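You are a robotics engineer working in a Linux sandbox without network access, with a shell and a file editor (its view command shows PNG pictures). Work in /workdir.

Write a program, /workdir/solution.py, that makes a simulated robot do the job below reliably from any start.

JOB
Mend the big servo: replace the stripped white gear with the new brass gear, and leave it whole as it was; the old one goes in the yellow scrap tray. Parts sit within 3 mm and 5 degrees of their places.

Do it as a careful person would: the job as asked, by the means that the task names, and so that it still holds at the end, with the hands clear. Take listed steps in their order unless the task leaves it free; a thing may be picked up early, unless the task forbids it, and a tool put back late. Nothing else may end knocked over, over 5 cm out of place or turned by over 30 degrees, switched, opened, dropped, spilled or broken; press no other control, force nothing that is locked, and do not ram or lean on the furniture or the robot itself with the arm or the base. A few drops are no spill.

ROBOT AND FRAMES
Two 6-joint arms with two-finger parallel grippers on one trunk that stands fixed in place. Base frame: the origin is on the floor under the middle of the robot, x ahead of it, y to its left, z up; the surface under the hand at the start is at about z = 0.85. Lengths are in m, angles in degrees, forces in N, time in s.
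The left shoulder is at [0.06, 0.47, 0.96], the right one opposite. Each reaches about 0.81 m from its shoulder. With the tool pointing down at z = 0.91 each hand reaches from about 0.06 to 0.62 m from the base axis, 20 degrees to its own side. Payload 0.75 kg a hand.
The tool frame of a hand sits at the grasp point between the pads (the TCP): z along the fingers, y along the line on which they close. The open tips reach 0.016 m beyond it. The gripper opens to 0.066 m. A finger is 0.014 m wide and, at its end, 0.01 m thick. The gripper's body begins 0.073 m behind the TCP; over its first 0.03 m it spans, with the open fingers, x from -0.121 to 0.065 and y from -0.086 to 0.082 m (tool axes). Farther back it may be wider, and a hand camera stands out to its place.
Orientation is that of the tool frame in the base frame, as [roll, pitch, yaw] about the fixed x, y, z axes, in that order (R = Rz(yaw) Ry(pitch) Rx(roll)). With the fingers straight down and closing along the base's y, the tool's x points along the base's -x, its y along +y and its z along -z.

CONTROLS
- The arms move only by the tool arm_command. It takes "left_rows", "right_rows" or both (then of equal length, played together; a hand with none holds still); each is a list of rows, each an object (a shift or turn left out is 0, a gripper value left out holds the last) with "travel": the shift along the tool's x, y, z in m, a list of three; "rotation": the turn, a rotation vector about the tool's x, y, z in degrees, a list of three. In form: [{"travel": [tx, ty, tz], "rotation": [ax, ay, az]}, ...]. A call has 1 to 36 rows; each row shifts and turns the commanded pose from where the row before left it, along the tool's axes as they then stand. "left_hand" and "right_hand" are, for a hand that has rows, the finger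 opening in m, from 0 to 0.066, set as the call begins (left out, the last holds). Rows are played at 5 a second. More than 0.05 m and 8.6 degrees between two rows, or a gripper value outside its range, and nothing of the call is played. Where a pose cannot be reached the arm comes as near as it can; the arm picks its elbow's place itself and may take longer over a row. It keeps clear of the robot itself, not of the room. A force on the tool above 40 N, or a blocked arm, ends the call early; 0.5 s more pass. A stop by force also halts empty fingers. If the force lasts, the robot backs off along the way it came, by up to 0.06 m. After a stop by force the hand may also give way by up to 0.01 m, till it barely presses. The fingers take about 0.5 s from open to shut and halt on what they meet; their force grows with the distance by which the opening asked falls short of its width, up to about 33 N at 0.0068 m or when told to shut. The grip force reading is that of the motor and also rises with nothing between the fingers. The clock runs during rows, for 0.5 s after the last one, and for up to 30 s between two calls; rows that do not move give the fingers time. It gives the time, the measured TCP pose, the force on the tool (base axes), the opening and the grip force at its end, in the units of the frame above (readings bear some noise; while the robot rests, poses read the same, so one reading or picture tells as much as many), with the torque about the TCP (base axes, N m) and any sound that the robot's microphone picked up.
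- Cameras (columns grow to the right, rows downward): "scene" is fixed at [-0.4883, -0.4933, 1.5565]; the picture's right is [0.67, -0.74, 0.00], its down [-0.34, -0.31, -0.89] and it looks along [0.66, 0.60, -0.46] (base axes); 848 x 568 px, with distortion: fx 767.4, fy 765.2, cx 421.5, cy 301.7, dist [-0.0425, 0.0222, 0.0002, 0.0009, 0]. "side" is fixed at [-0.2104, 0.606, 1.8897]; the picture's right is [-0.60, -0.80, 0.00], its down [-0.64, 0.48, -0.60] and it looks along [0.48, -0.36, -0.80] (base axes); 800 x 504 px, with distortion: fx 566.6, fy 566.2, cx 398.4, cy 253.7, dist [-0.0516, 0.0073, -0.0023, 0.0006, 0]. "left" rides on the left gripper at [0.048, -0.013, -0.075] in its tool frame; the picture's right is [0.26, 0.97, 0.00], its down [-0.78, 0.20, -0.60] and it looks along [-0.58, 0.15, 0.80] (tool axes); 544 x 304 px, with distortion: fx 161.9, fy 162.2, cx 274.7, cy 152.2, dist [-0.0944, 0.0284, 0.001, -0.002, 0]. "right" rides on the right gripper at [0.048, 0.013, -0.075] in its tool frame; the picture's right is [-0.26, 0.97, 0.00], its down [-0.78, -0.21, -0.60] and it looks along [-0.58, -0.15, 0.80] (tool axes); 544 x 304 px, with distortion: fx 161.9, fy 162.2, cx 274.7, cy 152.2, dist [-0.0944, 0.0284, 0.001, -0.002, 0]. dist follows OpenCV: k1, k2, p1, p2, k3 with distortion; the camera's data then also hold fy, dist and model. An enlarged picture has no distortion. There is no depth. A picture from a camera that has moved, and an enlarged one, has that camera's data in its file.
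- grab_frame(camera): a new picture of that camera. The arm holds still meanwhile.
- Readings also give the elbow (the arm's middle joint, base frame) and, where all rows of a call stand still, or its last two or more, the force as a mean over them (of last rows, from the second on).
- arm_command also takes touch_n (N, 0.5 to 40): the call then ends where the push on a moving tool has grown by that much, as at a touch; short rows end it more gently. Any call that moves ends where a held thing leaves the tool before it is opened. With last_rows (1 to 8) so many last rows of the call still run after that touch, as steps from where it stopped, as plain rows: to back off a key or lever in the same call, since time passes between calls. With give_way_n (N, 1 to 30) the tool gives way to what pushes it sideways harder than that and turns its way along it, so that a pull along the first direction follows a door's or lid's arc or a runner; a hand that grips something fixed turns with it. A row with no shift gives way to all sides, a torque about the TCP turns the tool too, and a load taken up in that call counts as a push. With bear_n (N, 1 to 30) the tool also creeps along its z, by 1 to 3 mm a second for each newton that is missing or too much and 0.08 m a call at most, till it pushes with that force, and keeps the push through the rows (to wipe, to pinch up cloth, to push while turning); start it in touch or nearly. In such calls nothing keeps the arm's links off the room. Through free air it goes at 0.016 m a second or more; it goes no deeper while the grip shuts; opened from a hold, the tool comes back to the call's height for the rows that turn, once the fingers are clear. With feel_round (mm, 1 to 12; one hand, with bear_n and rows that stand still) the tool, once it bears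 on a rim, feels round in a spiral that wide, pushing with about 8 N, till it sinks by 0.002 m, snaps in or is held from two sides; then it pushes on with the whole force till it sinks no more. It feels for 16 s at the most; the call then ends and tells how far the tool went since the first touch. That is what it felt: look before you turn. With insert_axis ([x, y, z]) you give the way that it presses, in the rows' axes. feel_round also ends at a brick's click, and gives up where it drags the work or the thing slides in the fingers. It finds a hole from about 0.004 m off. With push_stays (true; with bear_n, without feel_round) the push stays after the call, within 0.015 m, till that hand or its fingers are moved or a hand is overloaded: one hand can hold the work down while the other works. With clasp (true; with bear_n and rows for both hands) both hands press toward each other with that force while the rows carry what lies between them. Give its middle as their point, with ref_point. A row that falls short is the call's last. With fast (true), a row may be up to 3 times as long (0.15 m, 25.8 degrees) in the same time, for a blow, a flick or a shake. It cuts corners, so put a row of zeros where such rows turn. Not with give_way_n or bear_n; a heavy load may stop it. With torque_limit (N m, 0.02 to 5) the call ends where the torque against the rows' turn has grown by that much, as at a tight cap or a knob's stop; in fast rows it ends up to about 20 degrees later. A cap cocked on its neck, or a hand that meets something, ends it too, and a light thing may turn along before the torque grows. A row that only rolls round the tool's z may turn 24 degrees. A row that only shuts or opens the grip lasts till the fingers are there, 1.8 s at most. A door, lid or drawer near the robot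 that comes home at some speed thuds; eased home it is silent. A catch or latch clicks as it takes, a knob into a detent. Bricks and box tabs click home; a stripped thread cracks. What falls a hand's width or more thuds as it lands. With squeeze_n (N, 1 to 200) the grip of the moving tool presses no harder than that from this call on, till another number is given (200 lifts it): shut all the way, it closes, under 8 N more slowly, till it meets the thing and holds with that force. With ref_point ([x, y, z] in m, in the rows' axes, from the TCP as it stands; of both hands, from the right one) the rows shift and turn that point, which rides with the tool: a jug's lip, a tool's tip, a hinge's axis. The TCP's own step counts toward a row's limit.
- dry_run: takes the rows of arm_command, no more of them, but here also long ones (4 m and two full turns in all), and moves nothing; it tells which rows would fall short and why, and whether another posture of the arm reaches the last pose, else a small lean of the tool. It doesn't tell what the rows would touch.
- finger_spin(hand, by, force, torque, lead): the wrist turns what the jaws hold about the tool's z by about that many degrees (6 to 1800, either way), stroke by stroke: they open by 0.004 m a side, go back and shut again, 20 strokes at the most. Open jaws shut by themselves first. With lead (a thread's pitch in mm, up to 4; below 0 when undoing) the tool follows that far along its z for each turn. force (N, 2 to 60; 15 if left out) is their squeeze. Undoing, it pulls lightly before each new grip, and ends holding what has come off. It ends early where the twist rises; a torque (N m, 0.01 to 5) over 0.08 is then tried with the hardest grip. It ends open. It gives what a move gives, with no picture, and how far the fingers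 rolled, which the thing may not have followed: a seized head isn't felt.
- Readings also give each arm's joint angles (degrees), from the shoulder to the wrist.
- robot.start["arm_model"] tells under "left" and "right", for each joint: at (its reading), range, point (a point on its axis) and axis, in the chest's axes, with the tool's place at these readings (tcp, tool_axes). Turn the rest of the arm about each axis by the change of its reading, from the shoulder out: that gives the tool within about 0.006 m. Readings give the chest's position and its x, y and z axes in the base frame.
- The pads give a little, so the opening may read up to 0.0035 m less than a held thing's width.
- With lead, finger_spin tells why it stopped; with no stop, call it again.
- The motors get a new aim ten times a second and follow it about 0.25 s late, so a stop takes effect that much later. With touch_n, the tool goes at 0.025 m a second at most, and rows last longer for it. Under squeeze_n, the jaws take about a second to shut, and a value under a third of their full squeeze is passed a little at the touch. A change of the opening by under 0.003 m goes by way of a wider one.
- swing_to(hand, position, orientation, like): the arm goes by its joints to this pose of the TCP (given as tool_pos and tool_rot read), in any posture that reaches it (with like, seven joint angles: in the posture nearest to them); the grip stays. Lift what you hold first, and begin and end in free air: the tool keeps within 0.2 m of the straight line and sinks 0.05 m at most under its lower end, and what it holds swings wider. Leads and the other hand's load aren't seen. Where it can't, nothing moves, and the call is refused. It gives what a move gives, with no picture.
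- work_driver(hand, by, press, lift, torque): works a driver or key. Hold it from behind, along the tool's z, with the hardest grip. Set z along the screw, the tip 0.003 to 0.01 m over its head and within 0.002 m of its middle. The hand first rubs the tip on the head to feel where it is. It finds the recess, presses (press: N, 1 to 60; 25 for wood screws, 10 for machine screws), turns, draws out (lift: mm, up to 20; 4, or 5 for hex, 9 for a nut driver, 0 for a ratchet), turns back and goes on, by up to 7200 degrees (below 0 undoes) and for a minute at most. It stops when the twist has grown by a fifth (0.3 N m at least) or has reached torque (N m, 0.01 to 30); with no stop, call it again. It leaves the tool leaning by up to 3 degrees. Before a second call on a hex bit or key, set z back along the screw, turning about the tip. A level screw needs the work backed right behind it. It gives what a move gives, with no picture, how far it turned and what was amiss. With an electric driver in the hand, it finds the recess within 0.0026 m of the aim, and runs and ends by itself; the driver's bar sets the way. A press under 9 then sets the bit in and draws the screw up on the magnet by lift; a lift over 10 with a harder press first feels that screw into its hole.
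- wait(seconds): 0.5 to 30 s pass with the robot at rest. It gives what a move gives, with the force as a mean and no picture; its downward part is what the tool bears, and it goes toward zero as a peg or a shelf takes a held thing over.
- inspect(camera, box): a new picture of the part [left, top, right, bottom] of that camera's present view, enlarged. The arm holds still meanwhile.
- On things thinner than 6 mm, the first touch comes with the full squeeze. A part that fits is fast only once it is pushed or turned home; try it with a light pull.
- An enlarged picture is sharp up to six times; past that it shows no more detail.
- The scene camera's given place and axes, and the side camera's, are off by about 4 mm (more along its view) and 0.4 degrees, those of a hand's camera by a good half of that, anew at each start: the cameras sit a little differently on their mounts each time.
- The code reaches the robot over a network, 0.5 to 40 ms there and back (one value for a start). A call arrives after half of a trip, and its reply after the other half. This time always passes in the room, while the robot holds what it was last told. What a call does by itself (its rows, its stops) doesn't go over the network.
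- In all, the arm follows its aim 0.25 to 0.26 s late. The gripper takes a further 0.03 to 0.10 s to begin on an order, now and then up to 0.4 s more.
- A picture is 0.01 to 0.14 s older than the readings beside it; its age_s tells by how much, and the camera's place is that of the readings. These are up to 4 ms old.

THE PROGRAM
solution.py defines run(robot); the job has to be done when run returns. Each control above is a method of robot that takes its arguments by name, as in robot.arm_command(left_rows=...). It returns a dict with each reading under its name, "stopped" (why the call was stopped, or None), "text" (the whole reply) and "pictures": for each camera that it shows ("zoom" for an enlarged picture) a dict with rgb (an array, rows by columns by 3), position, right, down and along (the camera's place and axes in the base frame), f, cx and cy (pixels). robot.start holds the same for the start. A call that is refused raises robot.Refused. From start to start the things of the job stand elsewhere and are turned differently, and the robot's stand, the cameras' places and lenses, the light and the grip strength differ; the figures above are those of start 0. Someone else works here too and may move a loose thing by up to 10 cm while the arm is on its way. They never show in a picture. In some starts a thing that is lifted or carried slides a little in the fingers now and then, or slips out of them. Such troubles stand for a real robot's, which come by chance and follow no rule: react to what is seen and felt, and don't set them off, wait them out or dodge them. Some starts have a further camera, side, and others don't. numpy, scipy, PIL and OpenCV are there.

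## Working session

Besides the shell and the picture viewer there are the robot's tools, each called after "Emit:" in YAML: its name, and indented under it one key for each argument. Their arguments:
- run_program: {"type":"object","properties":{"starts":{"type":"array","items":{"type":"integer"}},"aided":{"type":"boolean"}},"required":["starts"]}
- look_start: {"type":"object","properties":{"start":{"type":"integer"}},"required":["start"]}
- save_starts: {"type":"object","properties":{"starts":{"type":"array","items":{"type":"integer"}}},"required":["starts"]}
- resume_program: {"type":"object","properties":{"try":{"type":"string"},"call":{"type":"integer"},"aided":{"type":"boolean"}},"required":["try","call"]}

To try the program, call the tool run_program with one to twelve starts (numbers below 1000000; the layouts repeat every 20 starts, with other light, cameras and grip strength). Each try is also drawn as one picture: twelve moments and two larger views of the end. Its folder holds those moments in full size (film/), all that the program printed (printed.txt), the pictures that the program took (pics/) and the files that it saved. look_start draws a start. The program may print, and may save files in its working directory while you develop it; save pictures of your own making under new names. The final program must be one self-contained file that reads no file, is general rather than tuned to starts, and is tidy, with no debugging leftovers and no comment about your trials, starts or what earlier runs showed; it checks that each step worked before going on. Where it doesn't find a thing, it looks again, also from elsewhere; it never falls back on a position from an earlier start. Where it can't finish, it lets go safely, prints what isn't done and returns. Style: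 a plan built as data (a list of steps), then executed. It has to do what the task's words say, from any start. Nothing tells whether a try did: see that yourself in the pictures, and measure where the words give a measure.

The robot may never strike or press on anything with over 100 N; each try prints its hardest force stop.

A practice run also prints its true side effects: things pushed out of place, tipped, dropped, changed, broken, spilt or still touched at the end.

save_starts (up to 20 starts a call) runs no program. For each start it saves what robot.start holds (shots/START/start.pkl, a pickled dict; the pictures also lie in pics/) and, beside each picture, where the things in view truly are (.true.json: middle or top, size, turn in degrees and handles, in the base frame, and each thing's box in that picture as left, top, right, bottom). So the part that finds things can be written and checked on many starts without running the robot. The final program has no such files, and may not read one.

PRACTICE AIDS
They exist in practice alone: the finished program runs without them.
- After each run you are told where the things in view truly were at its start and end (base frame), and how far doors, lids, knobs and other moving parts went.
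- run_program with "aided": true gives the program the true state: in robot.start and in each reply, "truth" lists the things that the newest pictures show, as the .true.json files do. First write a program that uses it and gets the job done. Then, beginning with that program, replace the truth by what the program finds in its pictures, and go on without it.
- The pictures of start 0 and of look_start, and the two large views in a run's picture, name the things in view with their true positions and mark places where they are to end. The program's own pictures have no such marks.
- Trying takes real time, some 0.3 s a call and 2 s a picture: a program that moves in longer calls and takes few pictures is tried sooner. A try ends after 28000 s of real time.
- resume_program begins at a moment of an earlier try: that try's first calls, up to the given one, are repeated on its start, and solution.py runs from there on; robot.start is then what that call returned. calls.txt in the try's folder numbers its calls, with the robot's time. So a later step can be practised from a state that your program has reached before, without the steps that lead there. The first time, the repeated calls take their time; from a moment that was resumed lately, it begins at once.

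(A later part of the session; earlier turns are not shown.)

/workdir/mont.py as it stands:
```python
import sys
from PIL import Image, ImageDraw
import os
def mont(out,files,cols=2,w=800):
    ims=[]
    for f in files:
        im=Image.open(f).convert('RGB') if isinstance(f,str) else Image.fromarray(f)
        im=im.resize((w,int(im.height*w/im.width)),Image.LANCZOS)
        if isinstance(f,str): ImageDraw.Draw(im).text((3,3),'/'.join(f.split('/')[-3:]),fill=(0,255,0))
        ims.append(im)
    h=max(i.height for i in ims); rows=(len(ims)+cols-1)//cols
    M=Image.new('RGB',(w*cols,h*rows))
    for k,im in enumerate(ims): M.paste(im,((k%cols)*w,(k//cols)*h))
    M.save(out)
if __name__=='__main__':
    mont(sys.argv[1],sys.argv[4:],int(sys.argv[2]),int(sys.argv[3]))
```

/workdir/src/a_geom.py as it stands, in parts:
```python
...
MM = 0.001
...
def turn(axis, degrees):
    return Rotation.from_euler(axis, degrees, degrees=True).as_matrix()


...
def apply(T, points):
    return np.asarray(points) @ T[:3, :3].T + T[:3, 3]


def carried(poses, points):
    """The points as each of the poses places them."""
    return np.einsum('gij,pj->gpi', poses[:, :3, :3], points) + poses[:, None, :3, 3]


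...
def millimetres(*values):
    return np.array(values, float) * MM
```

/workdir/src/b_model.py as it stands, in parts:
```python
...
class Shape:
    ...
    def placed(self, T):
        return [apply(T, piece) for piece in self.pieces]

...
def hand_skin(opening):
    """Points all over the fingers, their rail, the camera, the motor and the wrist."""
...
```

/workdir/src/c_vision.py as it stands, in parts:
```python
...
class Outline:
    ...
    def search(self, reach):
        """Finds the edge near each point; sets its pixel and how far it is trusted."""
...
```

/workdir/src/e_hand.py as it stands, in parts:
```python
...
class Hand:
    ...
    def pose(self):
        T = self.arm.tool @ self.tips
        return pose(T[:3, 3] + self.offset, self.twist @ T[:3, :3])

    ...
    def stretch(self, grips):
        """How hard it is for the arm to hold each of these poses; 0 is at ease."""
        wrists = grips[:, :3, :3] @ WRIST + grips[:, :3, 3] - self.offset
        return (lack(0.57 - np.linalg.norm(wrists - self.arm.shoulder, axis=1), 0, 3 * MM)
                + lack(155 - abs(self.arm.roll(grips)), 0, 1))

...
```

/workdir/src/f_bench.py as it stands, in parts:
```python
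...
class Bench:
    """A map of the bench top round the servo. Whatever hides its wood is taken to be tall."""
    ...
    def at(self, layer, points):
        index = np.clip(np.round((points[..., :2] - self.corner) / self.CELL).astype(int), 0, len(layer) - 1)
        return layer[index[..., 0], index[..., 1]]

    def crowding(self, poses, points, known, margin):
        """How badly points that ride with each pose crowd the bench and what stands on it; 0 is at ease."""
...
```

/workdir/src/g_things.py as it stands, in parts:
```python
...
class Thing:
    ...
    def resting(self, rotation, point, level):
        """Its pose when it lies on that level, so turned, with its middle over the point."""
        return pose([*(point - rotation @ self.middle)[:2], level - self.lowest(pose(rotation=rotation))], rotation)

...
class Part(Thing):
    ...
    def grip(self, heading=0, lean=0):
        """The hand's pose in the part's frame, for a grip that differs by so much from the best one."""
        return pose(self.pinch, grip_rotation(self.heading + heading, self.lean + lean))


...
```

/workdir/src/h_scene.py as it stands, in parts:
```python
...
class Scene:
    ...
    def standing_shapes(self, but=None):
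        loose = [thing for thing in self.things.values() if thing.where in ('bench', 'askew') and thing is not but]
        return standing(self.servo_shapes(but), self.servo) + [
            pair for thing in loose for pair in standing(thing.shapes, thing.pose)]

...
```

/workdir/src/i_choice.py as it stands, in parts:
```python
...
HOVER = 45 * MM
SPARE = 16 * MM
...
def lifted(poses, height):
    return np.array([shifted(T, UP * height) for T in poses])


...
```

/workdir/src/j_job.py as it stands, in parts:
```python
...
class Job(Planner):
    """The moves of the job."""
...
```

Emit:
run_program:
  starts: [22,33,43,54]
  aided: true

```text
start 22: the program ran to its end; ended at 358 s after 322 calls; force stops 0; side effects: none; picture: runs/025_start22/film.png
truly, at the start (base frame, m): new brass gear middle [0.296, 0.19, 0.86], turned 31.0 degrees; black gear cover middle [0.355, 0.08, 0.912], turned -90.0 degrees; red servo horn middle [0.355, 0.061, 0.934], turned -90.0 degrees; scrap tray top [0.352, -0.035, 0.854], turned 97.0 degrees; yellow scrap tray middle [0.352, -0.035, 0.862], turned 97.0 degrees; big servo leaflet middle [0.379, 0.462, 0.983], turned -89.0 degrees; aa battery middle [0.42, -0.34, 0.857], turned -77.0 degrees; wire cutters middle [0.603, 0.052, 0.855], turned -21.0 degrees; wire cutters handle middle [0.602, 0.084, 0.856], turned to -0.0 degrees (shut 0.0, open 22.0)
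truly, at the end (base frame, m): new brass gear middle [0.355, 0.081, 0.908], turned 103.0 degrees; black gear cover middle [0.355, 0.08, 0.912], turned -89.0 degrees; red servo horn middle [0.355, 0.061, 0.934], turned -89.0 degrees; stripped white gear middle [0.355, -0.034, 0.862], turned -59.0 degrees; scrap tray top [0.352, -0.035, 0.854], turned 97.0 degrees; yellow scrap tray middle [0.352, -0.035, 0.862], turned 97.0 degrees; aa battery middle [0.42, -0.34, 0.857], turned -77.0 degrees; wire cutters middle [0.603, 0.052, 0.855], turned -21.0 degrees; wire cutters handle middle [0.602, 0.084, 0.856], turned to -0.0 degrees (shut 0.0, open 22.0); big servo leaflet middle [0.379, 0.462, 0.983], turned -89.0 degrees
truly, parts that move: wire cutters handle turns from 0 (shut) to 22 (open) degrees: -0 at the start, -0 to -0 on the way, -0 at the end
The servo is mended.

start 33: the program ran to its end; ended at 307 s after 277 calls; force stops 0; side effects: none; picture: runs/025_start33/film.png
truly, at the start (base frame, m): new brass gear middle [0.431, -0.05, 0.858], turned 19.0 degrees; black gear cover middle [0.455, 0.08, 0.912], turned -90.0 degrees; red servo horn middle [0.455, 0.061, 0.934], turned -90.0 degrees; scrap tray top [0.445, -0.15, 0.854], turned -90.0 degrees; yellow scrap tray middle [0.445, -0.15, 0.862], turned -90.0 degrees; big servo leaflet middle [0.47, 0.472, 0.983], turned -90.0 degrees; aa battery middle [0.52, -0.34, 0.857], turned -77.0 degrees
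truly, at the end (base frame, m): new brass gear middle [0.455, 0.081, 0.908], turned -30.0 degrees; black gear cover middle [0.455, 0.08, 0.912], turned -90.0 degrees; red servo horn middle [0.455, 0.061, 0.934], turned -90.0 degrees; stripped white gear middle [0.453, -0.145, 0.863], turned -55.0 degrees; scrap tray top [0.445, -0.15, 0.854], turned -90.0 degrees; yellow scrap tray middle [0.445, -0.15, 0.862], turned -90.0 degrees; wire cutters middle [0.703, 0.052, 0.855], turned -21.0 degrees; wire cutters handle middle [0.702, 0.084, 0.856], turned to -0.0 degrees (shut 0.0, open 22.0); aa battery middle [0.52, -0.34, 0.857], turned -77.0 degrees; big servo leaflet middle [0.47, 0.472, 0.983], turned -90.0 degrees
truly, parts that move: wire cutters handle turns from 0 (shut) to 22 (open) degrees: -0 at the start, -0 to -0 on the way, -0 at the end
The servo is mended.

start 43: the program ran to its end; ended at 358 s after 323 calls; force stops 0; side effects: none; picture: runs/025_start43/film.png
truly, at the start (base frame, m): new brass gear middle [0.372, -0.057, 0.858], turned -18.0 degrees; black gear cover middle [0.405, 0.08, 0.912], turned -90.0 degrees; red servo horn middle [0.405, 0.061, 0.934], turned -90.0 degrees; scrap tray top [0.395, -0.15, 0.854], turned -90.0 degrees; yellow scrap tray middle [0.395, -0.15, 0.862], turned -90.0 degrees; big servo leaflet middle [0.422, 0.445, 0.983], turned -88.0 degrees; aa battery middle [0.47, -0.34, 0.857], turned -77.0 degrees
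truly, at the end (base frame, m): new brass gear middle [0.405, 0.081, 0.908], turned -53.0 degrees; black gear cover middle [0.405, 0.08, 0.912], turned -89.0 degrees; red servo horn middle [0.405, 0.061, 0.934], turned -89.0 degrees; stripped white gear middle [0.4, -0.14, 0.862], turned -63.0 degrees; scrap tray top [0.395, -0.15, 0.854], turned -90.0 degrees; yellow scrap tray middle [0.395, -0.15, 0.862], turned -90.0 degrees; aa battery middle [0.47, -0.34, 0.857], turned -77.0 degrees; wire cutters middle [0.653, 0.052, 0.855], turned -21.0 degrees; big servo leaflet middle [0.422, 0.445, 0.983], turned -88.0 degrees; wire cutters handle middle [0.652, 0.084, 0.856], turned to -0.0 degrees (shut 0.0, open 22.0); camera tripod middle [0.805, 0.062, 1.115], turned -39.0 degrees
truly, parts that move: wire cutters handle turns from 0 (shut) to 22 (open) degrees: -0 at the start, -0 to -0 on the way, -0 at the end
The servo is mended.

start 54: the program ran to its end; ended at 340 s after 308 calls; force stops 0; side effects: none; picture: runs/025_start54/film.png
truly, at the start (base frame, m): new brass gear middle [0.317, 0.264, 0.858], turned -158.0 degrees; black gear cover middle [0.405, 0.13, 0.912], turned -90.0 degrees; red servo horn middle [0.405, 0.111, 0.934], turned -90.0 degrees; scrap tray top [0.395, -0.1, 0.854], turned -90.0 degrees; yellow scrap tray middle [0.395, -0.1, 0.862], turned -90.0 degrees; aa battery middle [0.47, -0.29, 0.857], turned -77.0 degrees; big servo leaflet middle [0.449, 0.52, 0.983], turned -90.0 degrees; wire cutters middle [0.653, 0.102, 0.855], turned -21.0 degrees
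truly, at the end (base frame, m): new brass gear middle [0.405, 0.131, 0.908], turned 114.0 degrees; black gear cover middle [0.405, 0.13, 0.912], turned -90.0 degrees; red servo horn middle [0.405, 0.111, 0.934], turned -90.0 degrees; stripped white gear middle [0.399, -0.099, 0.863], turned -49.0 degrees; scrap tray top [0.395, -0.1, 0.854], turned -90.0 degrees; yellow scrap tray middle [0.395, -0.1, 0.862], turned -90.0 degrees; wire cutters middle [0.653, 0.102, 0.855], turned -21.0 degrees; aa battery middle [0.47, -0.29, 0.857], turned -77.0 degrees; wire cutters handle middle [0.652, 0.134, 0.856], turned to -0.0 degrees (shut 0.0, open 22.0); big servo leaflet middle [0.449, 0.52, 0.983], turned -90.0 degrees
truly, parts that move: wire cutters handle turns from 0 (shut) to 22 (open) degrees: -0 at the start, -0 to -0 on the way, -0 at the end
The servo is mended.
```

```bash
cd /workdir && cat > misses.py <<'E'
import sys,glob,re,numpy as np
thr=float(sys.argv[2]); allm=[]
for f in sorted(glob.glob(f'runs/{sys.argv[1]}*/log.txt')):
    ctx='';prev=''
    for i,l in enumerate(open(f)):
        s=re.sub(r'\s+',' ',l.strip()).replace('[ ','[')
        if s.startswith('> '): ctx=s[2:22]
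        m=re.search(r'~ miss \[(.*?)\] dz(\S+)',s)
        if m:
            v=np.array([float(x) for x in m[1].split()]); allm.append((ctx.split()[0],*v))
            if (v[2]<-thr or np.hypot(*v[:2])>thr or v[2]>thr) and not ctx.startswith(('press','find_')) and len(sys.argv)>3 and re.search(sys.argv[3],ctx): print(f.split('/')[1][4:],i+1,ctx,s[6:125])
for c in sorted({a[0] for a in allm}):
    v=np.array([a[1:] for a in allm if a[0]==c]); print(c,len(v),'rms',np.sqrt((v**2).mean(0)).round(1),'zmin/max',v[:,2].min(),v[:,2].max(),'lat max',np.hypot(*v.T[:2]).max().round(1))
E
python3 misses.py 025 5 'choose_grip|engage' | head -60
```

```text
start22 374 choose_grip cover t=  [1.0 -1.9 6.3] dz-31 sag [-0.0 -0.6 0.2 0.3 -0.1 -0.2] w [1.0 1.0 1.0 -1.0 -1.0 1.0] F [2.5, -4.4, 6.6]
start33 219 choose_grip brass ge  [0.5 -1.0 10.2] dz-23 sag [0.0 -1.1 0.5 -0.0 -0.5 0.1] w [1.0 1.0 1.0 -1.0 -1.0 1.0] F [3.4, -5.3, 5.3]
start33 220 choose_grip brass ge  [-0.2 -1.0 6.0] dz-10 sag [-0.0 -0.8 0.4 0.0 -0.4 -0.0] w [1.0 1.0 1.0 -1.0 -1.0 1.0] F [1.5, -0.8, 4.3]
start43 358 choose_grip cover t=  [2.8 -1.2 5.3] dz-38 sag [0.2 -0.5 0.6 -0.3 -0.4 0.1] w [1.0 1.0 1.0 1.0 -1.0 1.0] F [6.3, -4.1, 7.1]
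start54 375 choose_grip cover t=  [0.9 -0.8 5.8] dz-5 sag [0.1 -0.5 -0.1 -0.3 0.1 0.1] w [0.7 1.0 -1.0 -0.1 1.0 -1.0] F [-19.0, 12.2, -0.3]
choose_drop 12 rms [0.8 0.9 2.5] zmin/max -2.1 5.1 lat max 2.3
choose_grip 63 rms [0.8 0.7 2.7] zmin/max -4.9 10.2 lat max 3.0
engage 181 rms [0.6 0.5 1.3] zmin/max -4.5 4.4 lat max 2.1
find_servo 8 rms [0.6 0.6 0.8] zmin/max -1.7 0.5 lat max 1.8
let_go 72 rms [0.6 0.8 5.2] zmin/max -13.0 5.3 lat max 3.2
lift 107 rms [0.5 0.6 4. ] zmin/max -14.0 2.1 lat max 2.8
press_home 42 rms [0.3 0.3 1.5] zmin/max -1.0 3.3 lat max 1.1
shift 9 rms [0.7 0.5 1.9] zmin/max -2.8 -0.3 lat max 1.4
travel 196 rms [0.8 1.  4.4] zmin/max -7.3 12.3 lat max 5.3
```

Emit:
run_program:
  starts: [100,101,104,105,107,108,109,110,111,112,115,116]
  aided: true

```text
start 100: the program ran to its end; ended at 320 s after 275 calls; force stops 0; side effects: none; picture: runs/026_start100/film.png
truly, at the start (base frame, m): new brass gear middle [0.283, 0.222, 0.858], turned -12.0 degrees; black gear cover middle [0.355, 0.18, 0.912], turned -90.0 degrees; red servo horn middle [0.355, 0.161, 0.934], turned -90.0 degrees; scrap tray top [0.345, -0.05, 0.854], turned -90.0 degrees; big servo leaflet middle [0.376, 0.554, 0.983], turned -93.0 degrees; aa battery middle [0.42, -0.24, 0.857], turned -77.0 degrees; camera tripod middle [0.755, 0.162, 1.115], turned -39.0 degrees
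truly, at the end (base frame, m): new brass gear middle [0.355, 0.181, 0.908], turned -90.0 degrees; black gear cover middle [0.355, 0.18, 0.912], turned -90.0 degrees; red servo horn middle [0.355, 0.161, 0.934], turned -90.0 degrees; stripped white gear middle [0.343, -0.051, 0.862], turned -60.0 degrees; scrap tray top [0.345, -0.05, 0.854], turned -90.0 degrees; yellow scrap tray middle [0.345, -0.05, 0.862], turned -90.0 degrees; wire cutters middle [0.603, 0.152, 0.855], turned -21.0 degrees; wire cutters handle middle [0.602, 0.184, 0.856], turned to -0.0 degrees (shut 0.0, open 22.0); big servo leaflet middle [0.376, 0.554, 0.983], turned -93.0 degrees; aa battery middle [0.42, -0.24, 0.857], turned -77.0 degrees; camera tripod middle [0.755, 0.162, 1.115], turned -39.0 degrees
truly, parts that move: wire cutters handle turns from 0 (shut) to 22 (open) degrees: -0 at the start, -0 to -0 on the way, -0 at the end
The servo is mended.

start 101: the program ran to its end; ended at 325 s after 292 calls; force stops 0; side effects: none; picture: runs/026_start101/film.png
truly, at the start (base frame, m): new brass gear middle [0.341, -0.022, 0.858], turned -106.0 degrees; black gear cover middle [0.305, 0.08, 0.912], turned -90.0 degrees; red servo horn middle [0.305, 0.061, 0.934], turned -90.0 degrees; scrap tray top [0.295, -0.15, 0.854], turned -90.0 degrees; yellow scrap tray middle [0.295, -0.15, 0.862], turned -90.0 degrees; aa battery middle [0.37, -0.34, 0.857], turned -77.0 degrees; wire cutters middle [0.553, 0.052, 0.855], turned -21.0 degrees; wire cutters handle middle [0.552, 0.084, 0.856], turned to -0.0 degrees (shut 0.0, open 22.0); camera tripod middle [0.705, 0.062, 1.115], turned -39.0 degrees; big servo leaflet middle [0.335, 0.462, 0.983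], turned -89.0 degrees
truly, at the end (base frame, m): new brass gear middle [0.305, 0.081, 0.908], turned -150.0 degrees; black gear cover middle [0.305, 0.08, 0.912], turned -90.0 degrees; red servo horn middle [0.305, 0.061, 0.934], turned -90.0 degrees; stripped white gear middle [0.297, -0.149, 0.862], turned -68.0 degrees; scrap tray top [0.295, -0.15, 0.854], turned -90.0 degrees; yellow scrap tray middle [0.295, -0.15, 0.862], turned -90.0 degrees; aa battery middle [0.37, -0.34, 0.857], turned -77.0 degrees; wire cutters middle [0.553, 0.052, 0.855], turned -21.0 degrees; wire cutters handle middle [0.552, 0.084, 0.856], turned to -0.0 degrees (shut 0.0, open 22.0); big servo leaflet middle [0.335, 0.462, 0.983], turned -89.0 degrees; camera tripod middle [0.705, 0.062, 1.115], turned -39.0 degrees
truly, parts that move: wire cutters handle turns from 0 (shut) to 22 (open) degrees: -0 at the start, -0 to -0 on the way, -0 at the end
The servo is mended.

start 104: the program ran to its end; ended at 324 s after 272 calls; force stops 0; side effects: none; picture: runs/026_start104/film.png
truly, at the start (base frame, m): new brass gear middle [0.451, 0.117, 0.858], turned 8.0 degrees; black gear cover middle [0.355, 0.23, 0.912], turned -90.0 degrees; red servo horn middle [0.355, 0.211, 0.934], turned -90.0 degrees; scrap tray top [0.345, 0.0, 0.854], turned -90.0 degrees; big servo leaflet middle [0.371, 0.622, 0.983], turned -90.0 degrees; wire cutters handle middle [0.602, 0.234, 0.856], turned to -0.0 degrees (shut 0.0, open 22.0); wire cutters middle [0.603, 0.202, 0.855], turned -21.0 degrees; aa battery middle [0.42, -0.19, 0.857], turned -77.0 degrees; camera tripod middle [0.755, 0.212, 1.115], turned -39.0 degrees
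truly, at the end (base frame, m): new brass gear middle [0.355, 0.231, 0.908], turned -54.0 degrees; black gear cover middle [0.355, 0.23, 0.912], turned -90.0 degrees; red servo horn middle [0.355, 0.211, 0.934], turned -90.0 degrees; stripped white gear middle [0.343, 0.0, 0.862], turned -60.0 degrees; scrap tray top [0.345, 0.0, 0.854], turned -90.0 degrees; yellow scrap tray middle [0.345, 0.0, 0.862], turned -90.0 degrees; wire cutters middle [0.603, 0.202, 0.855], turned -21.0 degrees; wire cutters handle middle [0.602, 0.234, 0.856], turned to -0.0 degrees (shut 0.0, open 22.0); big servo leaflet middle [0.371, 0.622, 0.983], turned -90.0 degrees; aa battery middle [0.42, -0.19, 0.857], turned -77.0 degrees; camera tripod middle [0.755, 0.212, 1.115], turned -39.0 degrees
truly, parts that move: wire cutters handle turns from 0 (shut) to 22 (open) degrees: -0 at the start, -0 to -0 on the way, -0 at the end
The servo is mended.

start 105: the program ran to its end; ended at 300 s after 270 calls; force stops 0; side effects: none; picture: runs/026_start105/film.png
truly, at the start (base frame, m): new brass gear middle [0.391, 0.289, 0.858], turned 157.0 degrees; black gear cover middle [0.455, 0.23, 0.912], turned -90.0 degrees; red servo horn middle [0.455, 0.211, 0.934], turned -90.0 degrees; scrap tray top [0.445, 0.0, 0.854], turned -90.0 degrees; big servo leaflet middle [0.489, 0.611, 0.983], turned -93.0 degrees
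truly, at the end (base frame, m): new brass gear middle [0.455, 0.231, 0.908], turned 78.0 degrees; black gear cover middle [0.455, 0.23, 0.912], turned -90.0 degrees; red servo horn middle [0.455, 0.211, 0.934], turned -90.0 degrees; stripped white gear middle [0.446, -0.01, 0.863], turned -43.0 degrees; scrap tray top [0.445, 0.0, 0.854], turned -90.0 degrees; yellow scrap tray middle [0.445, 0.0, 0.862], turned -90.0 degrees; wire cutters middle [0.703, 0.202, 0.855], turned -21.0 degrees; wire cutters handle middle [0.702, 0.234, 0.856], turned to -0.0 degrees (shut 0.0, open 22.0); big servo leaflet middle [0.489, 0.611, 0.983], turned -93.0 degrees; camera tripod middle [0.855, 0.212, 1.115], turned -39.0 degrees
truly, parts that move: wire cutters handle turns from 0 (shut) to 22 (open) degrees: -0 at the start, -0 to -0 on the way, -0 at the end
The servo is mended.

start 107: the program ran to its end; ended at 348 s after 301 calls; force stops 0; side effects: none; picture: runs/026_start107/film.png
truly, at the start (base frame, m): new brass gear middle [0.488, 0.145, 0.858], turned -89.0 degrees; black gear cover middle [0.405, 0.08, 0.912], turned -90.0 degrees; red servo horn middle [0.405, 0.061, 0.934], turned -90.0 degrees; scrap tray top [0.395, -0.15, 0.854], turned -90.0 degrees; yellow scrap tray middle [0.395, -0.15, 0.862], turned -90.0 degrees; big servo leaflet middle [0.433, 0.454, 0.983], turned -91.0 degrees; aa battery middle [0.47, -0.34, 0.857], turned -77.0 degrees; wire cutters middle [0.653, 0.052, 0.855], turned -21.0 degrees; wire cutters handle middle [0.652, 0.084, 0.856], turned to -0.0 degrees (shut 0.0, open 22.0)
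truly, at the end (base frame, m): new brass gear middle [0.405, 0.081, 0.908], turned 150.0 degrees; black gear cover middle [0.405, 0.08, 0.912], turned -90.0 degrees; red servo horn middle [0.405, 0.061, 0.934], turned -90.0 degrees; stripped white gear middle [0.389, -0.15, 0.863], turned -68.0 degrees; scrap tray top [0.395, -0.15, 0.854], turned -90.0 degrees; yellow scrap tray middle [0.395, -0.15, 0.862], turned -90.0 degrees; aa battery middle [0.47, -0.34, 0.857], turned -77.0 degrees; wire cutters middle [0.653, 0.052, 0.855], turned -21.0 degrees; wire cutters handle middle [0.652, 0.084, 0.856], turned to -0.0 degrees (shut 0.0, open 22.0); big servo leaflet middle [0.433, 0.454, 0.983], turned -91.0 degrees; camera tripod middle [0.805, 0.062, 1.115], turned -39.0 degrees
truly, parts that move: wire cutters handle turns from 0 (shut) to 22 (open) degrees: -0 at the start, -0 to -0 on the way, -0 at the end
The servo is mended.

start 108: the program ran to its end; ended at 319 s after 279 calls; force stops 0; side effects: none; picture: runs/026_start108/film.png
truly, at the start (base frame, m): new brass gear middle [0.278, 0.007, 0.858], turned -19.0 degrees; black gear cover middle [0.355, 0.08, 0.912], turned -90.0 degrees; red servo horn middle [0.355, 0.061, 0.934], turned -90.0 degrees; scrap tray top [0.345, -0.15, 0.854], turned -90.0 degrees; yellow scrap tray middle [0.345, -0.15, 0.862], turned -90.0 degrees; big servo leaflet middle [0.387, 0.457, 0.983], turned -92.0 degrees; aa battery middle [0.42, -0.34, 0.857], turned -77.0 degrees; wire cutters middle [0.603, 0.052, 0.855], turned -21.0 degrees; wire cutters handle middle [0.602, 0.084, 0.856], turned to -0.0 degrees (shut 0.0, open 22.0); camera tripod middle [0.755, 0.062, 1.115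], turned -39.0 degrees
truly, at the end (base frame, m): new brass gear middle [0.355, 0.081, 0.908], turned -30.0 degrees; black gear cover middle [0.355, 0.08, 0.912], turned -90.0 degrees; red servo horn middle [0.355, 0.061, 0.934], turned -90.0 degrees; stripped white gear middle [0.347, -0.154, 0.862], turned -89.0 degrees; scrap tray top [0.345, -0.15, 0.854], turned -90.0 degrees; yellow scrap tray middle [0.345, -0.15, 0.862], turned -90.0 degrees; aa battery middle [0.42, -0.34, 0.857], turned -77.0 degrees; wire cutters middle [0.603, 0.052, 0.855], turned -21.0 degrees; wire cutters handle middle [0.602, 0.084, 0.856], turned to -0.0 degrees (shut 0.0, open 22.0); big servo leaflet middle [0.387, 0.457, 0.983], turned -92.0 degrees; camera tripod middle [0.755, 0.062, 1.115], turned -39.0 degrees
truly, parts that move: wire cutters handle turns from 0 (shut) to 22 (open) degrees: -0 at the start, -0 to -0 on the way, -0 at the end
The servo is mended.

start 109: the program ran to its end; ended at 412 s after 384 calls; force stops 0; side effects: none; picture: runs/026_start109/film.png
truly, at the start (base frame, m): new brass gear middle [0.419, -0.038, 0.858], turned 143.0 degrees; black gear cover middle [0.455, 0.08, 0.912], turned -90.0 degrees; red servo horn middle [0.455, 0.061, 0.934], turned -90.0 degrees; scrap tray top [0.445, -0.15, 0.854], turned -90.0 degrees; yellow scrap tray middle [0.445, -0.15, 0.862], turned -90.0 degrees; big servo leaflet middle [0.474, 0.449, 0.983], turned -94.0 degrees; aa battery middle [0.52, -0.34, 0.857], turned -77.0 degrees
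truly, at the end (base frame, m): new brass gear middle [0.455, 0.081, 0.908], turned 66.0 degrees; black gear cover middle [0.455, 0.08, 0.912], turned -90.0 degrees; red servo horn middle [0.455, 0.061, 0.934], turned -90.0 degrees; stripped white gear middle [0.442, -0.135, 0.863], turned -69.0 degrees; scrap tray top [0.445, -0.15, 0.854], turned -90.0 degrees; yellow scrap tray middle [0.445, -0.15, 0.862], turned -90.0 degrees; wire cutters middle [0.703, 0.052, 0.855], turned -21.0 degrees; wire cutters handle middle [0.702, 0.084, 0.856], turned to -0.0 degrees (shut 0.0, open 22.0); big servo leaflet middle [0.474, 0.449, 0.983], turned -94.0 degrees; aa battery middle [0.52, -0.34, 0.857], turned -77.0 degrees; camera tripod middle [0.855, 0.062, 1.115], turned -39.0 degrees
truly, parts that move: wire cutters handle turns from 0 (shut) to 22 (open) degrees: -0 at the start, -0 to -0 on the way, -0 at the end
Trying again: the horn did not go down onto its seat.
The servo is mended.

start 110: the program ran to its end; ended at 190 s after 129 calls; force stops 0; side effects: none; picture: runs/026_start110/film.png
truly, at the start (base frame, m): new brass gear middle [0.428, -0.024, 0.858], turned 38.0 degrees; black gear cover middle [0.355, 0.13, 0.912], turned -90.0 degrees; red servo horn middle [0.355, 0.111, 0.934], turned -90.0 degrees; scrap tray top [0.345, -0.1, 0.854], turned -90.0 degrees; yellow scrap tray middle [0.345, -0.1, 0.862], turned -90.0 degrees; aa battery middle [0.42, -0.29, 0.857], turned -77.0 degrees; big servo leaflet middle [0.39, 0.502, 0.983], turned -92.0 degrees; camera tripod middle [0.755, 0.112, 1.115], turned -39.0 degrees; wire cutters middle [0.603, 0.102, 0.855], turned -21.0 degrees; wire cutters handle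 middle [0.602, 0.134, 0.856], turned to -0.0 degrees (shut 0.0, open 22.0)
truly, at the end (base frame, m): new brass gear middle [0.436, -0.102, 0.858], turned 37.0 degrees; black gear cover middle [0.271, 0.12, 0.862], turned -89.0 degrees; red servo horn middle [0.341, 0.02, 0.858], turned -90.0 degrees; stripped white gear middle [0.342, -0.101, 0.862], turned -63.0 degrees; scrap tray top [0.345, -0.1, 0.854], turned -90.0 degrees; yellow scrap tray middle [0.345, -0.1, 0.862], turned -90.0 degrees; aa battery middle [0.42, -0.29, 0.857], turned -77.0 degrees; wire cutters middle [0.603, 0.102, 0.855], turned -21.0 degrees; wire cutters handle middle [0.602, 0.134, 0.856], turned to -0.0 degrees (shut 0.0, open 22.0); big servo leaflet middle [0.39, 0.502, 0.983], turned -92.0 degrees; camera tripod middle [0.755, 0.112, 1.115], turned -39.0 degrees
truly, parts that move: wire cutters handle turns from 0 (shut) to 22 (open) degrees: -0 at the start, -0 to -0 on the way, -0 at the end
Trying again: the brass gear is not where it was last seen.
Trying again: there is no room for the hand.
Trying again: there is no room for the hand.
Trying again: there is no room for the hand.
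Trying again: there is no room for the hand.
Trying again: there is no room for the hand.
Trying again: there is no room for the hand.
Trying again: there is no room for the hand.
Trying again: there is no room for the hand.
Trying again: there is no room for the hand.
Stopped: the brass gear could not be brought to the servo. Not done: fit the brass gear; put the cover back; put the horn back; take the hand away.

start 111: the program ran to its end; ended at 344 s after 288 calls; force stops 0; side effects: none; picture: runs/026_start111/film.png
truly, at the start (base frame, m): new brass gear middle [0.493, 0.25, 0.858], turned 109.0 degrees; black gear cover middle [0.405, 0.18, 0.912], turned -90.0 degrees; red servo horn middle [0.405, 0.161, 0.934], turned -90.0 degrees; scrap tray top [0.395, -0.05, 0.854], turned -90.0 degrees; yellow scrap tray middle [0.395, -0.05, 0.862], turned -90.0 degrees; aa battery middle [0.47, -0.24, 0.857], turned -77.0 degrees; big servo leaflet middle [0.437, 0.567, 0.983], turned -92.0 degrees
truly, at the end (base frame, m): new brass gear middle [0.405, 0.181, 0.908], turned -18.0 degrees; black gear cover middle [0.405, 0.18, 0.912], turned -91.0 degrees; red servo horn middle [0.405, 0.161, 0.934], turned -90.0 degrees; stripped white gear middle [0.385, -0.041, 0.863], turned -67.0 degrees; scrap tray top [0.395, -0.05, 0.854], turned -90.0 degrees; yellow scrap tray middle [0.395, -0.05, 0.862], turned -90.0 degrees; wire cutters middle [0.653, 0.152, 0.855], turned -21.0 degrees; wire cutters handle middle [0.652, 0.184, 0.856], turned to -0.0 degrees (shut 0.0, open 22.0); big servo leaflet middle [0.437, 0.567, 0.983], turned -92.0 degrees; aa battery middle [0.47, -0.24, 0.857], turned -77.0 degrees; camera tripod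 middle [0.805, 0.162, 1.115], turned -39.0 degrees
truly, parts that move: wire cutters handle turns from 0 (shut) to 22 (open) degrees: -0 at the start, -0 to -0 on the way, -0 at the end
The servo is mended.

start 112: the program ran to its end; ended at 354 s after 308 calls; force stops 0; side effects: none; picture: runs/026_start112/film.png
truly, at the start (base frame, m): new brass gear middle [0.437, 0.159, 0.858], turned 131.0 degrees; black gear cover middle [0.355, 0.13, 0.912], turned -90.0 degrees; red servo horn middle [0.355, 0.111, 0.934], turned -90.0 degrees; scrap tray top [0.345, -0.1, 0.854], turned -90.0 degrees; yellow scrap tray middle [0.345, -0.1, 0.862], turned -90.0 degrees; big servo leaflet middle [0.374, 0.494, 0.983], turned -93.0 degrees; aa battery middle [0.42, -0.29, 0.857], turned -77.0 degrees; wire cutters handle middle [0.602, 0.134, 0.856], turned to -0.0 degrees (shut 0.0, open 22.0); wire cutters middle [0.603, 0.102, 0.855], turned -21.0 degrees; camera tripod middle [0.755, 0.112, 1.115], turned -39.0 degrees
truly, at the end (base frame, m): new brass gear middle [0.355, 0.131, 0.908], turned 54.0 degrees; black gear cover middle [0.355, 0.13, 0.912], turned -90.0 degrees; red servo horn middle [0.355, 0.111, 0.934], turned -90.0 degrees; stripped white gear middle [0.35, -0.091, 0.863], turned -68.0 degrees; scrap tray top [0.345, -0.1, 0.854], turned -90.0 degrees; yellow scrap tray middle [0.345, -0.1, 0.862], turned -90.0 degrees; aa battery middle [0.42, -0.29, 0.857], turned -77.0 degrees; wire cutters middle [0.603, 0.102, 0.855], turned -21.0 degrees; big servo leaflet middle [0.374, 0.494, 0.983], turned -93.0 degrees; wire cutters handle middle [0.602, 0.134, 0.856], turned to -0.0 degrees (shut 0.0, open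 22.0); camera tripod middle [0.755, 0.112, 1.115], turned -39.0 degrees
truly, parts that move: wire cutters handle turns from 0 (shut) to 22 (open) degrees: -0 at the start, -0 to -0 on the way, -0 at the end
The servo is mended.

start 115: the program ran to its end; ended at 274 s after 194 calls; force stops 0; side effects: none; picture: runs/026_start115/film.png
truly, at the start (base frame, m): new brass gear middle [0.354, 0.085, 0.858], turned 18.0 degrees; black gear cover middle [0.405, 0.08, 0.912], turned -90.0 degrees; red servo horn middle [0.405, 0.061, 0.934], turned -90.0 degrees; scrap tray top [0.395, -0.15, 0.854], turned -90.0 degrees; yellow scrap tray middle [0.395, -0.15, 0.862], turned -90.0 degrees; big servo leaflet middle [0.424, 0.442, 0.983], turned -94.0 degrees; aa battery middle [0.47, -0.34, 0.857], turned -77.0 degrees; wire cutters middle [0.653, 0.052, 0.855], turned -21.0 degrees; wire cutters handle middle [0.652, 0.084, 0.856], turned to -0.0 degrees (shut 0.0, open 22.0)
truly, at the end (base frame, m): new brass gear middle [0.405, 0.081, 0.908], turned -78.0 degrees; black gear cover middle [0.563, 0.134, 0.862], turned -119.0 degrees; red servo horn middle [0.341, -0.019, 0.858], turned -90.0 degrees; stripped white gear middle [0.399, -0.138, 0.862], turned -61.0 degrees; scrap tray top [0.395, -0.15, 0.854], turned -90.0 degrees; yellow scrap tray middle [0.395, -0.15, 0.862], turned -90.0 degrees; aa battery middle [0.47, -0.34, 0.857], turned -77.0 degrees; wire cutters middle [0.653, 0.052, 0.855], turned -21.0 degrees; wire cutters handle middle [0.652, 0.084, 0.856], turned to -0.0 degrees (shut 0.0, open 22.0); big servo leaflet middle [0.444, 0.456, 0.983], turned -85.0 degrees; camera tripod middle [0.805, 0.062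, 1.115], turned -39.0 degrees
truly, parts that move: wire cutters handle turns from 0 (shut) to 22 (open) degrees: -0 at the start, -0 to -0 on the way, -0 at the end
Trying again: the cover is not where it was last seen.
Trying again: there is no room for the hand.
Trying again: there is no room for the hand.
Trying again: there is no room for the hand.
Trying again: there is no room for the hand.
Trying again: there is no room for the hand.
Trying again: there is no room for the hand.
Trying again: there is no room for the hand.
Trying again: there is no room for the hand.
Trying again: there is no room for the hand.
Stopped: the cover could not be brought to the servo. Not done: put the cover back; put the horn back; take the hand away.

start 116: the program ran to its end; ended at 362 s after 275 calls; force stops 0; side effects: none; picture: runs/026_start116/film.png
truly, at the start (base frame, m): new brass gear middle [0.292, 0.043, 0.858], turned -93.0 degrees; black gear cover middle [0.305, 0.18, 0.912], turned -90.0 degrees; red servo horn middle [0.305, 0.161, 0.934], turned -90.0 degrees; scrap tray top [0.295, -0.05, 0.854], turned -90.0 degrees; big servo leaflet middle [0.32, 0.562, 0.983], turned -88.0 degrees; wire cutters handle middle [0.552, 0.184, 0.856], turned to -0.0 degrees (shut 0.0, open 22.0); wire cutters middle [0.553, 0.152, 0.855], turned -21.0 degrees; camera tripod middle [0.705, 0.162, 1.115], turned -39.0 degrees; aa battery middle [0.37, -0.24, 0.857], turned -77.0 degrees; yellow scrap tray middle [0.295, -0.05, 0.862], turned -90.0 degrees
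truly, at the end (base frame, m): new brass gear middle [0.305, 0.181, 0.908], turned -126.0 degrees; black gear cover middle [0.305, 0.18, 0.912], turned -90.0 degrees; red servo horn middle [0.305, 0.161, 0.934], turned -90.0 degrees; stripped white gear middle [0.294, -0.049, 0.862], turned -65.0 degrees; scrap tray top [0.295, -0.05, 0.854], turned -90.0 degrees; yellow scrap tray middle [0.295, -0.05, 0.862], turned -90.0 degrees; wire cutters middle [0.553, 0.152, 0.855], turned -21.0 degrees; aa battery middle [0.37, -0.24, 0.857], turned -77.0 degrees; wire cutters handle middle [0.552, 0.184, 0.856], turned to -0.0 degrees (shut 0.0, open 22.0); big servo leaflet middle [0.32, 0.562, 0.983], turned -88.0 degrees; camera tripod middle [0.705, 0.162, 1.115], turned -39.0 degrees
truly, parts that move: wire cutters handle turns from 0 (shut) to 22 (open) degrees: -0 at the start, -0 to -0 on the way, -0 at the end
The servo is mended.
```

```bash
cd /workdir
grep -n "TRUE\|TROUBLE\|shift" runs/026_start115/log.txt | sed 's/  */ /g' | uniq -f1 | cut -c1-110 | sed -n '8,34p'; cat > off.py <<'E'
from vis import *
class R:
    def __init__(s,n): s.start=pickle.load(open(f'/workdir/shots/{n%20}/start.pkl','rb'))
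def job_of(run,n):
    J=Job(R(n)); d=pickle.load(open(f'/workdir/runs/{run}/bench.pkl','rb')); J.servo=d['servo']; J.bench=Bench(J.servo); J.bench.__dict__.update(d['bench']); return J
def put(J,thing,x,y,yaw=0,tilt=0):
    thing.where='bench'; thing.pose=thing.resting(turn('z',yaw)@turn('y',tilt),apply(J.servo,millimetres(x,y,0)),J.bench.level)
def bench_im(J,k=5):
    b=J.bench; im=np.zeros((*b.wood.shape,3),np.uint8); im[b.wood]=(150,120,70); im[b.other]=(90,90,160); im[b.room<0]=(220,60,60)
    im=cv2.resize(im,None,fx=k,fy=k,interpolation=0)
    P=lambda p:np.round(((p[...,:2]-b.corner)/b.CELL+.5)[...,::-1]*k).astype(np.int32)
    for s,T in J.standing_shapes():
        cv2.polylines(im,[cv2.convexHull(P(np.concatenate(s.placed(T))))],True,(255,255,255))
    return im,P
E
python3 - <<'E'
from off import *
ims=[]
J=job_of('026_start110',110); put(J,J.tray,-10,-230); put(J,J.horn,-14,-110); put(J,J.cover,-84,-10); put(J,J.brass,81,-232); J.white.where='tray'
J2=job_of('026_start115',115); put(J2,J2.tray,-10,-230); put(J2,J2.horn,-64,-99); put(J2,J2.cover,158,54,-29); J2.white.where='tray'; J2.brass.where='servo'
for J,p in ((J,J.brass),(J2,J2.cover)):
    opts=list(product(range(-180,180,180 if p is J.cover else 6),(0,-10,10,-20,20,30,40,-30)))
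    g=p.pose@np.array([p.grip(*o) for o in opts]); pts=carried(g,hand_skin(p.width+SPARE))
    a=J.hand.stretch(g); b=J.bench.crowding(g,hand_skin(p.width+SPARE),J.standing_shapes(p),8*MM); c=J.hand.stretch(lifted(g,HOVER))
    im,P=bench_im(J)
    for k in np.argsort(a+b+c)[:5]: print(opts[k],a[k].round(),b[k].round(),c[k].round(),'room',(J.bench.at(J.bench.room,pts[k]).min()*1000).round(),'low',((pts[k][:,2].min()-J.bench.level)*1000).round(1))
    k=np.argmin(a+b+c)
    for q in P(pts[k]): cv2.circle(im,tuple(int(v) for v in q),2,(0,255,0),-1)
    ims.append(im)
mont('v/a.png',ims,2,700)
E
```

```text
12: TRUE new brass gear [-51.0 5.0 -42.0] yaw 18.0 tilt 0
27: TRUE camera tripod [400.0 -18.0 215.0] yaw -39.0 tilt 0
82: > shift horn bench t=16
96: TRUE servo connector [436.0 31.0 -48.0] yaw 9.0 tilt 0
127: TRUE red servo horn [-64.0 -99.0 -42.0] yaw -90.0 tilt 0
129: > shift cover bench t=71
164: TRUE stripped white gear [ 0.0 1.0 8.0] yaw -90.0 tilt 0
165: TRUE big servo leaflet [ 39.0 376.0 83.0] yaw -85.0 tilt 0
166: TRUE circuit board [255.0 450.0 -44.0] yaw -103.0 tilt 0
177: TRUE black gear cover [ 93.0 50.0 -38.0] yaw -120.0 tilt 0
179: > shift white gear tray t=109
216: TRUE plywood sheet [ 358.0 -374.0 -49.0] yaw -74.0 tilt 0
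232: TRUE stripped white gear [ -6.0 -218.0 -38.0] yaw -61.0 tilt 0
233: > shift brass gear servo t=153
366: TRUE new brass gear [ 0.0 1.0 8.0] yaw -78.0 tilt 0
371: > shift cover servo t=230
380: TRUE black gear cover [158.0 54.0 -38.0] yaw -119.0 tilt 0
383: TROUBLE the cover is not where it was last seen
417: TROUBLE there is no room for the hand
459: TROUBLE the cover could not be brought to the servo
(0, 30) 0.0 2.0 0.0 room 41.0 low 2.4
(6, 20) 0.0 3.0 0.0 room 54.0 low 3.1
(-6, 30) 0.0 8.0 0.0 room 21.0 low 2.4
(0, 20) 2.0 0.0 13.0 room 40.0 low 3.1
(12, 20) 0.0 51.0 0.0 room 52.0 low 3.1
(-180, 40) 262.0 131.0 355.0 room -16.0 low 9.0
(0, -20) 262.0 131.0 355.0 room -16.0 low 9.0
(0, -30) 268.0 171.0 344.0 room -22.0 low 8.1
(0, -10) 268.0 203.0 377.0 room -27.0 low 9.9
(-180, 30) 268.0 225.0 377.0 room -30.0 low 9.9
```

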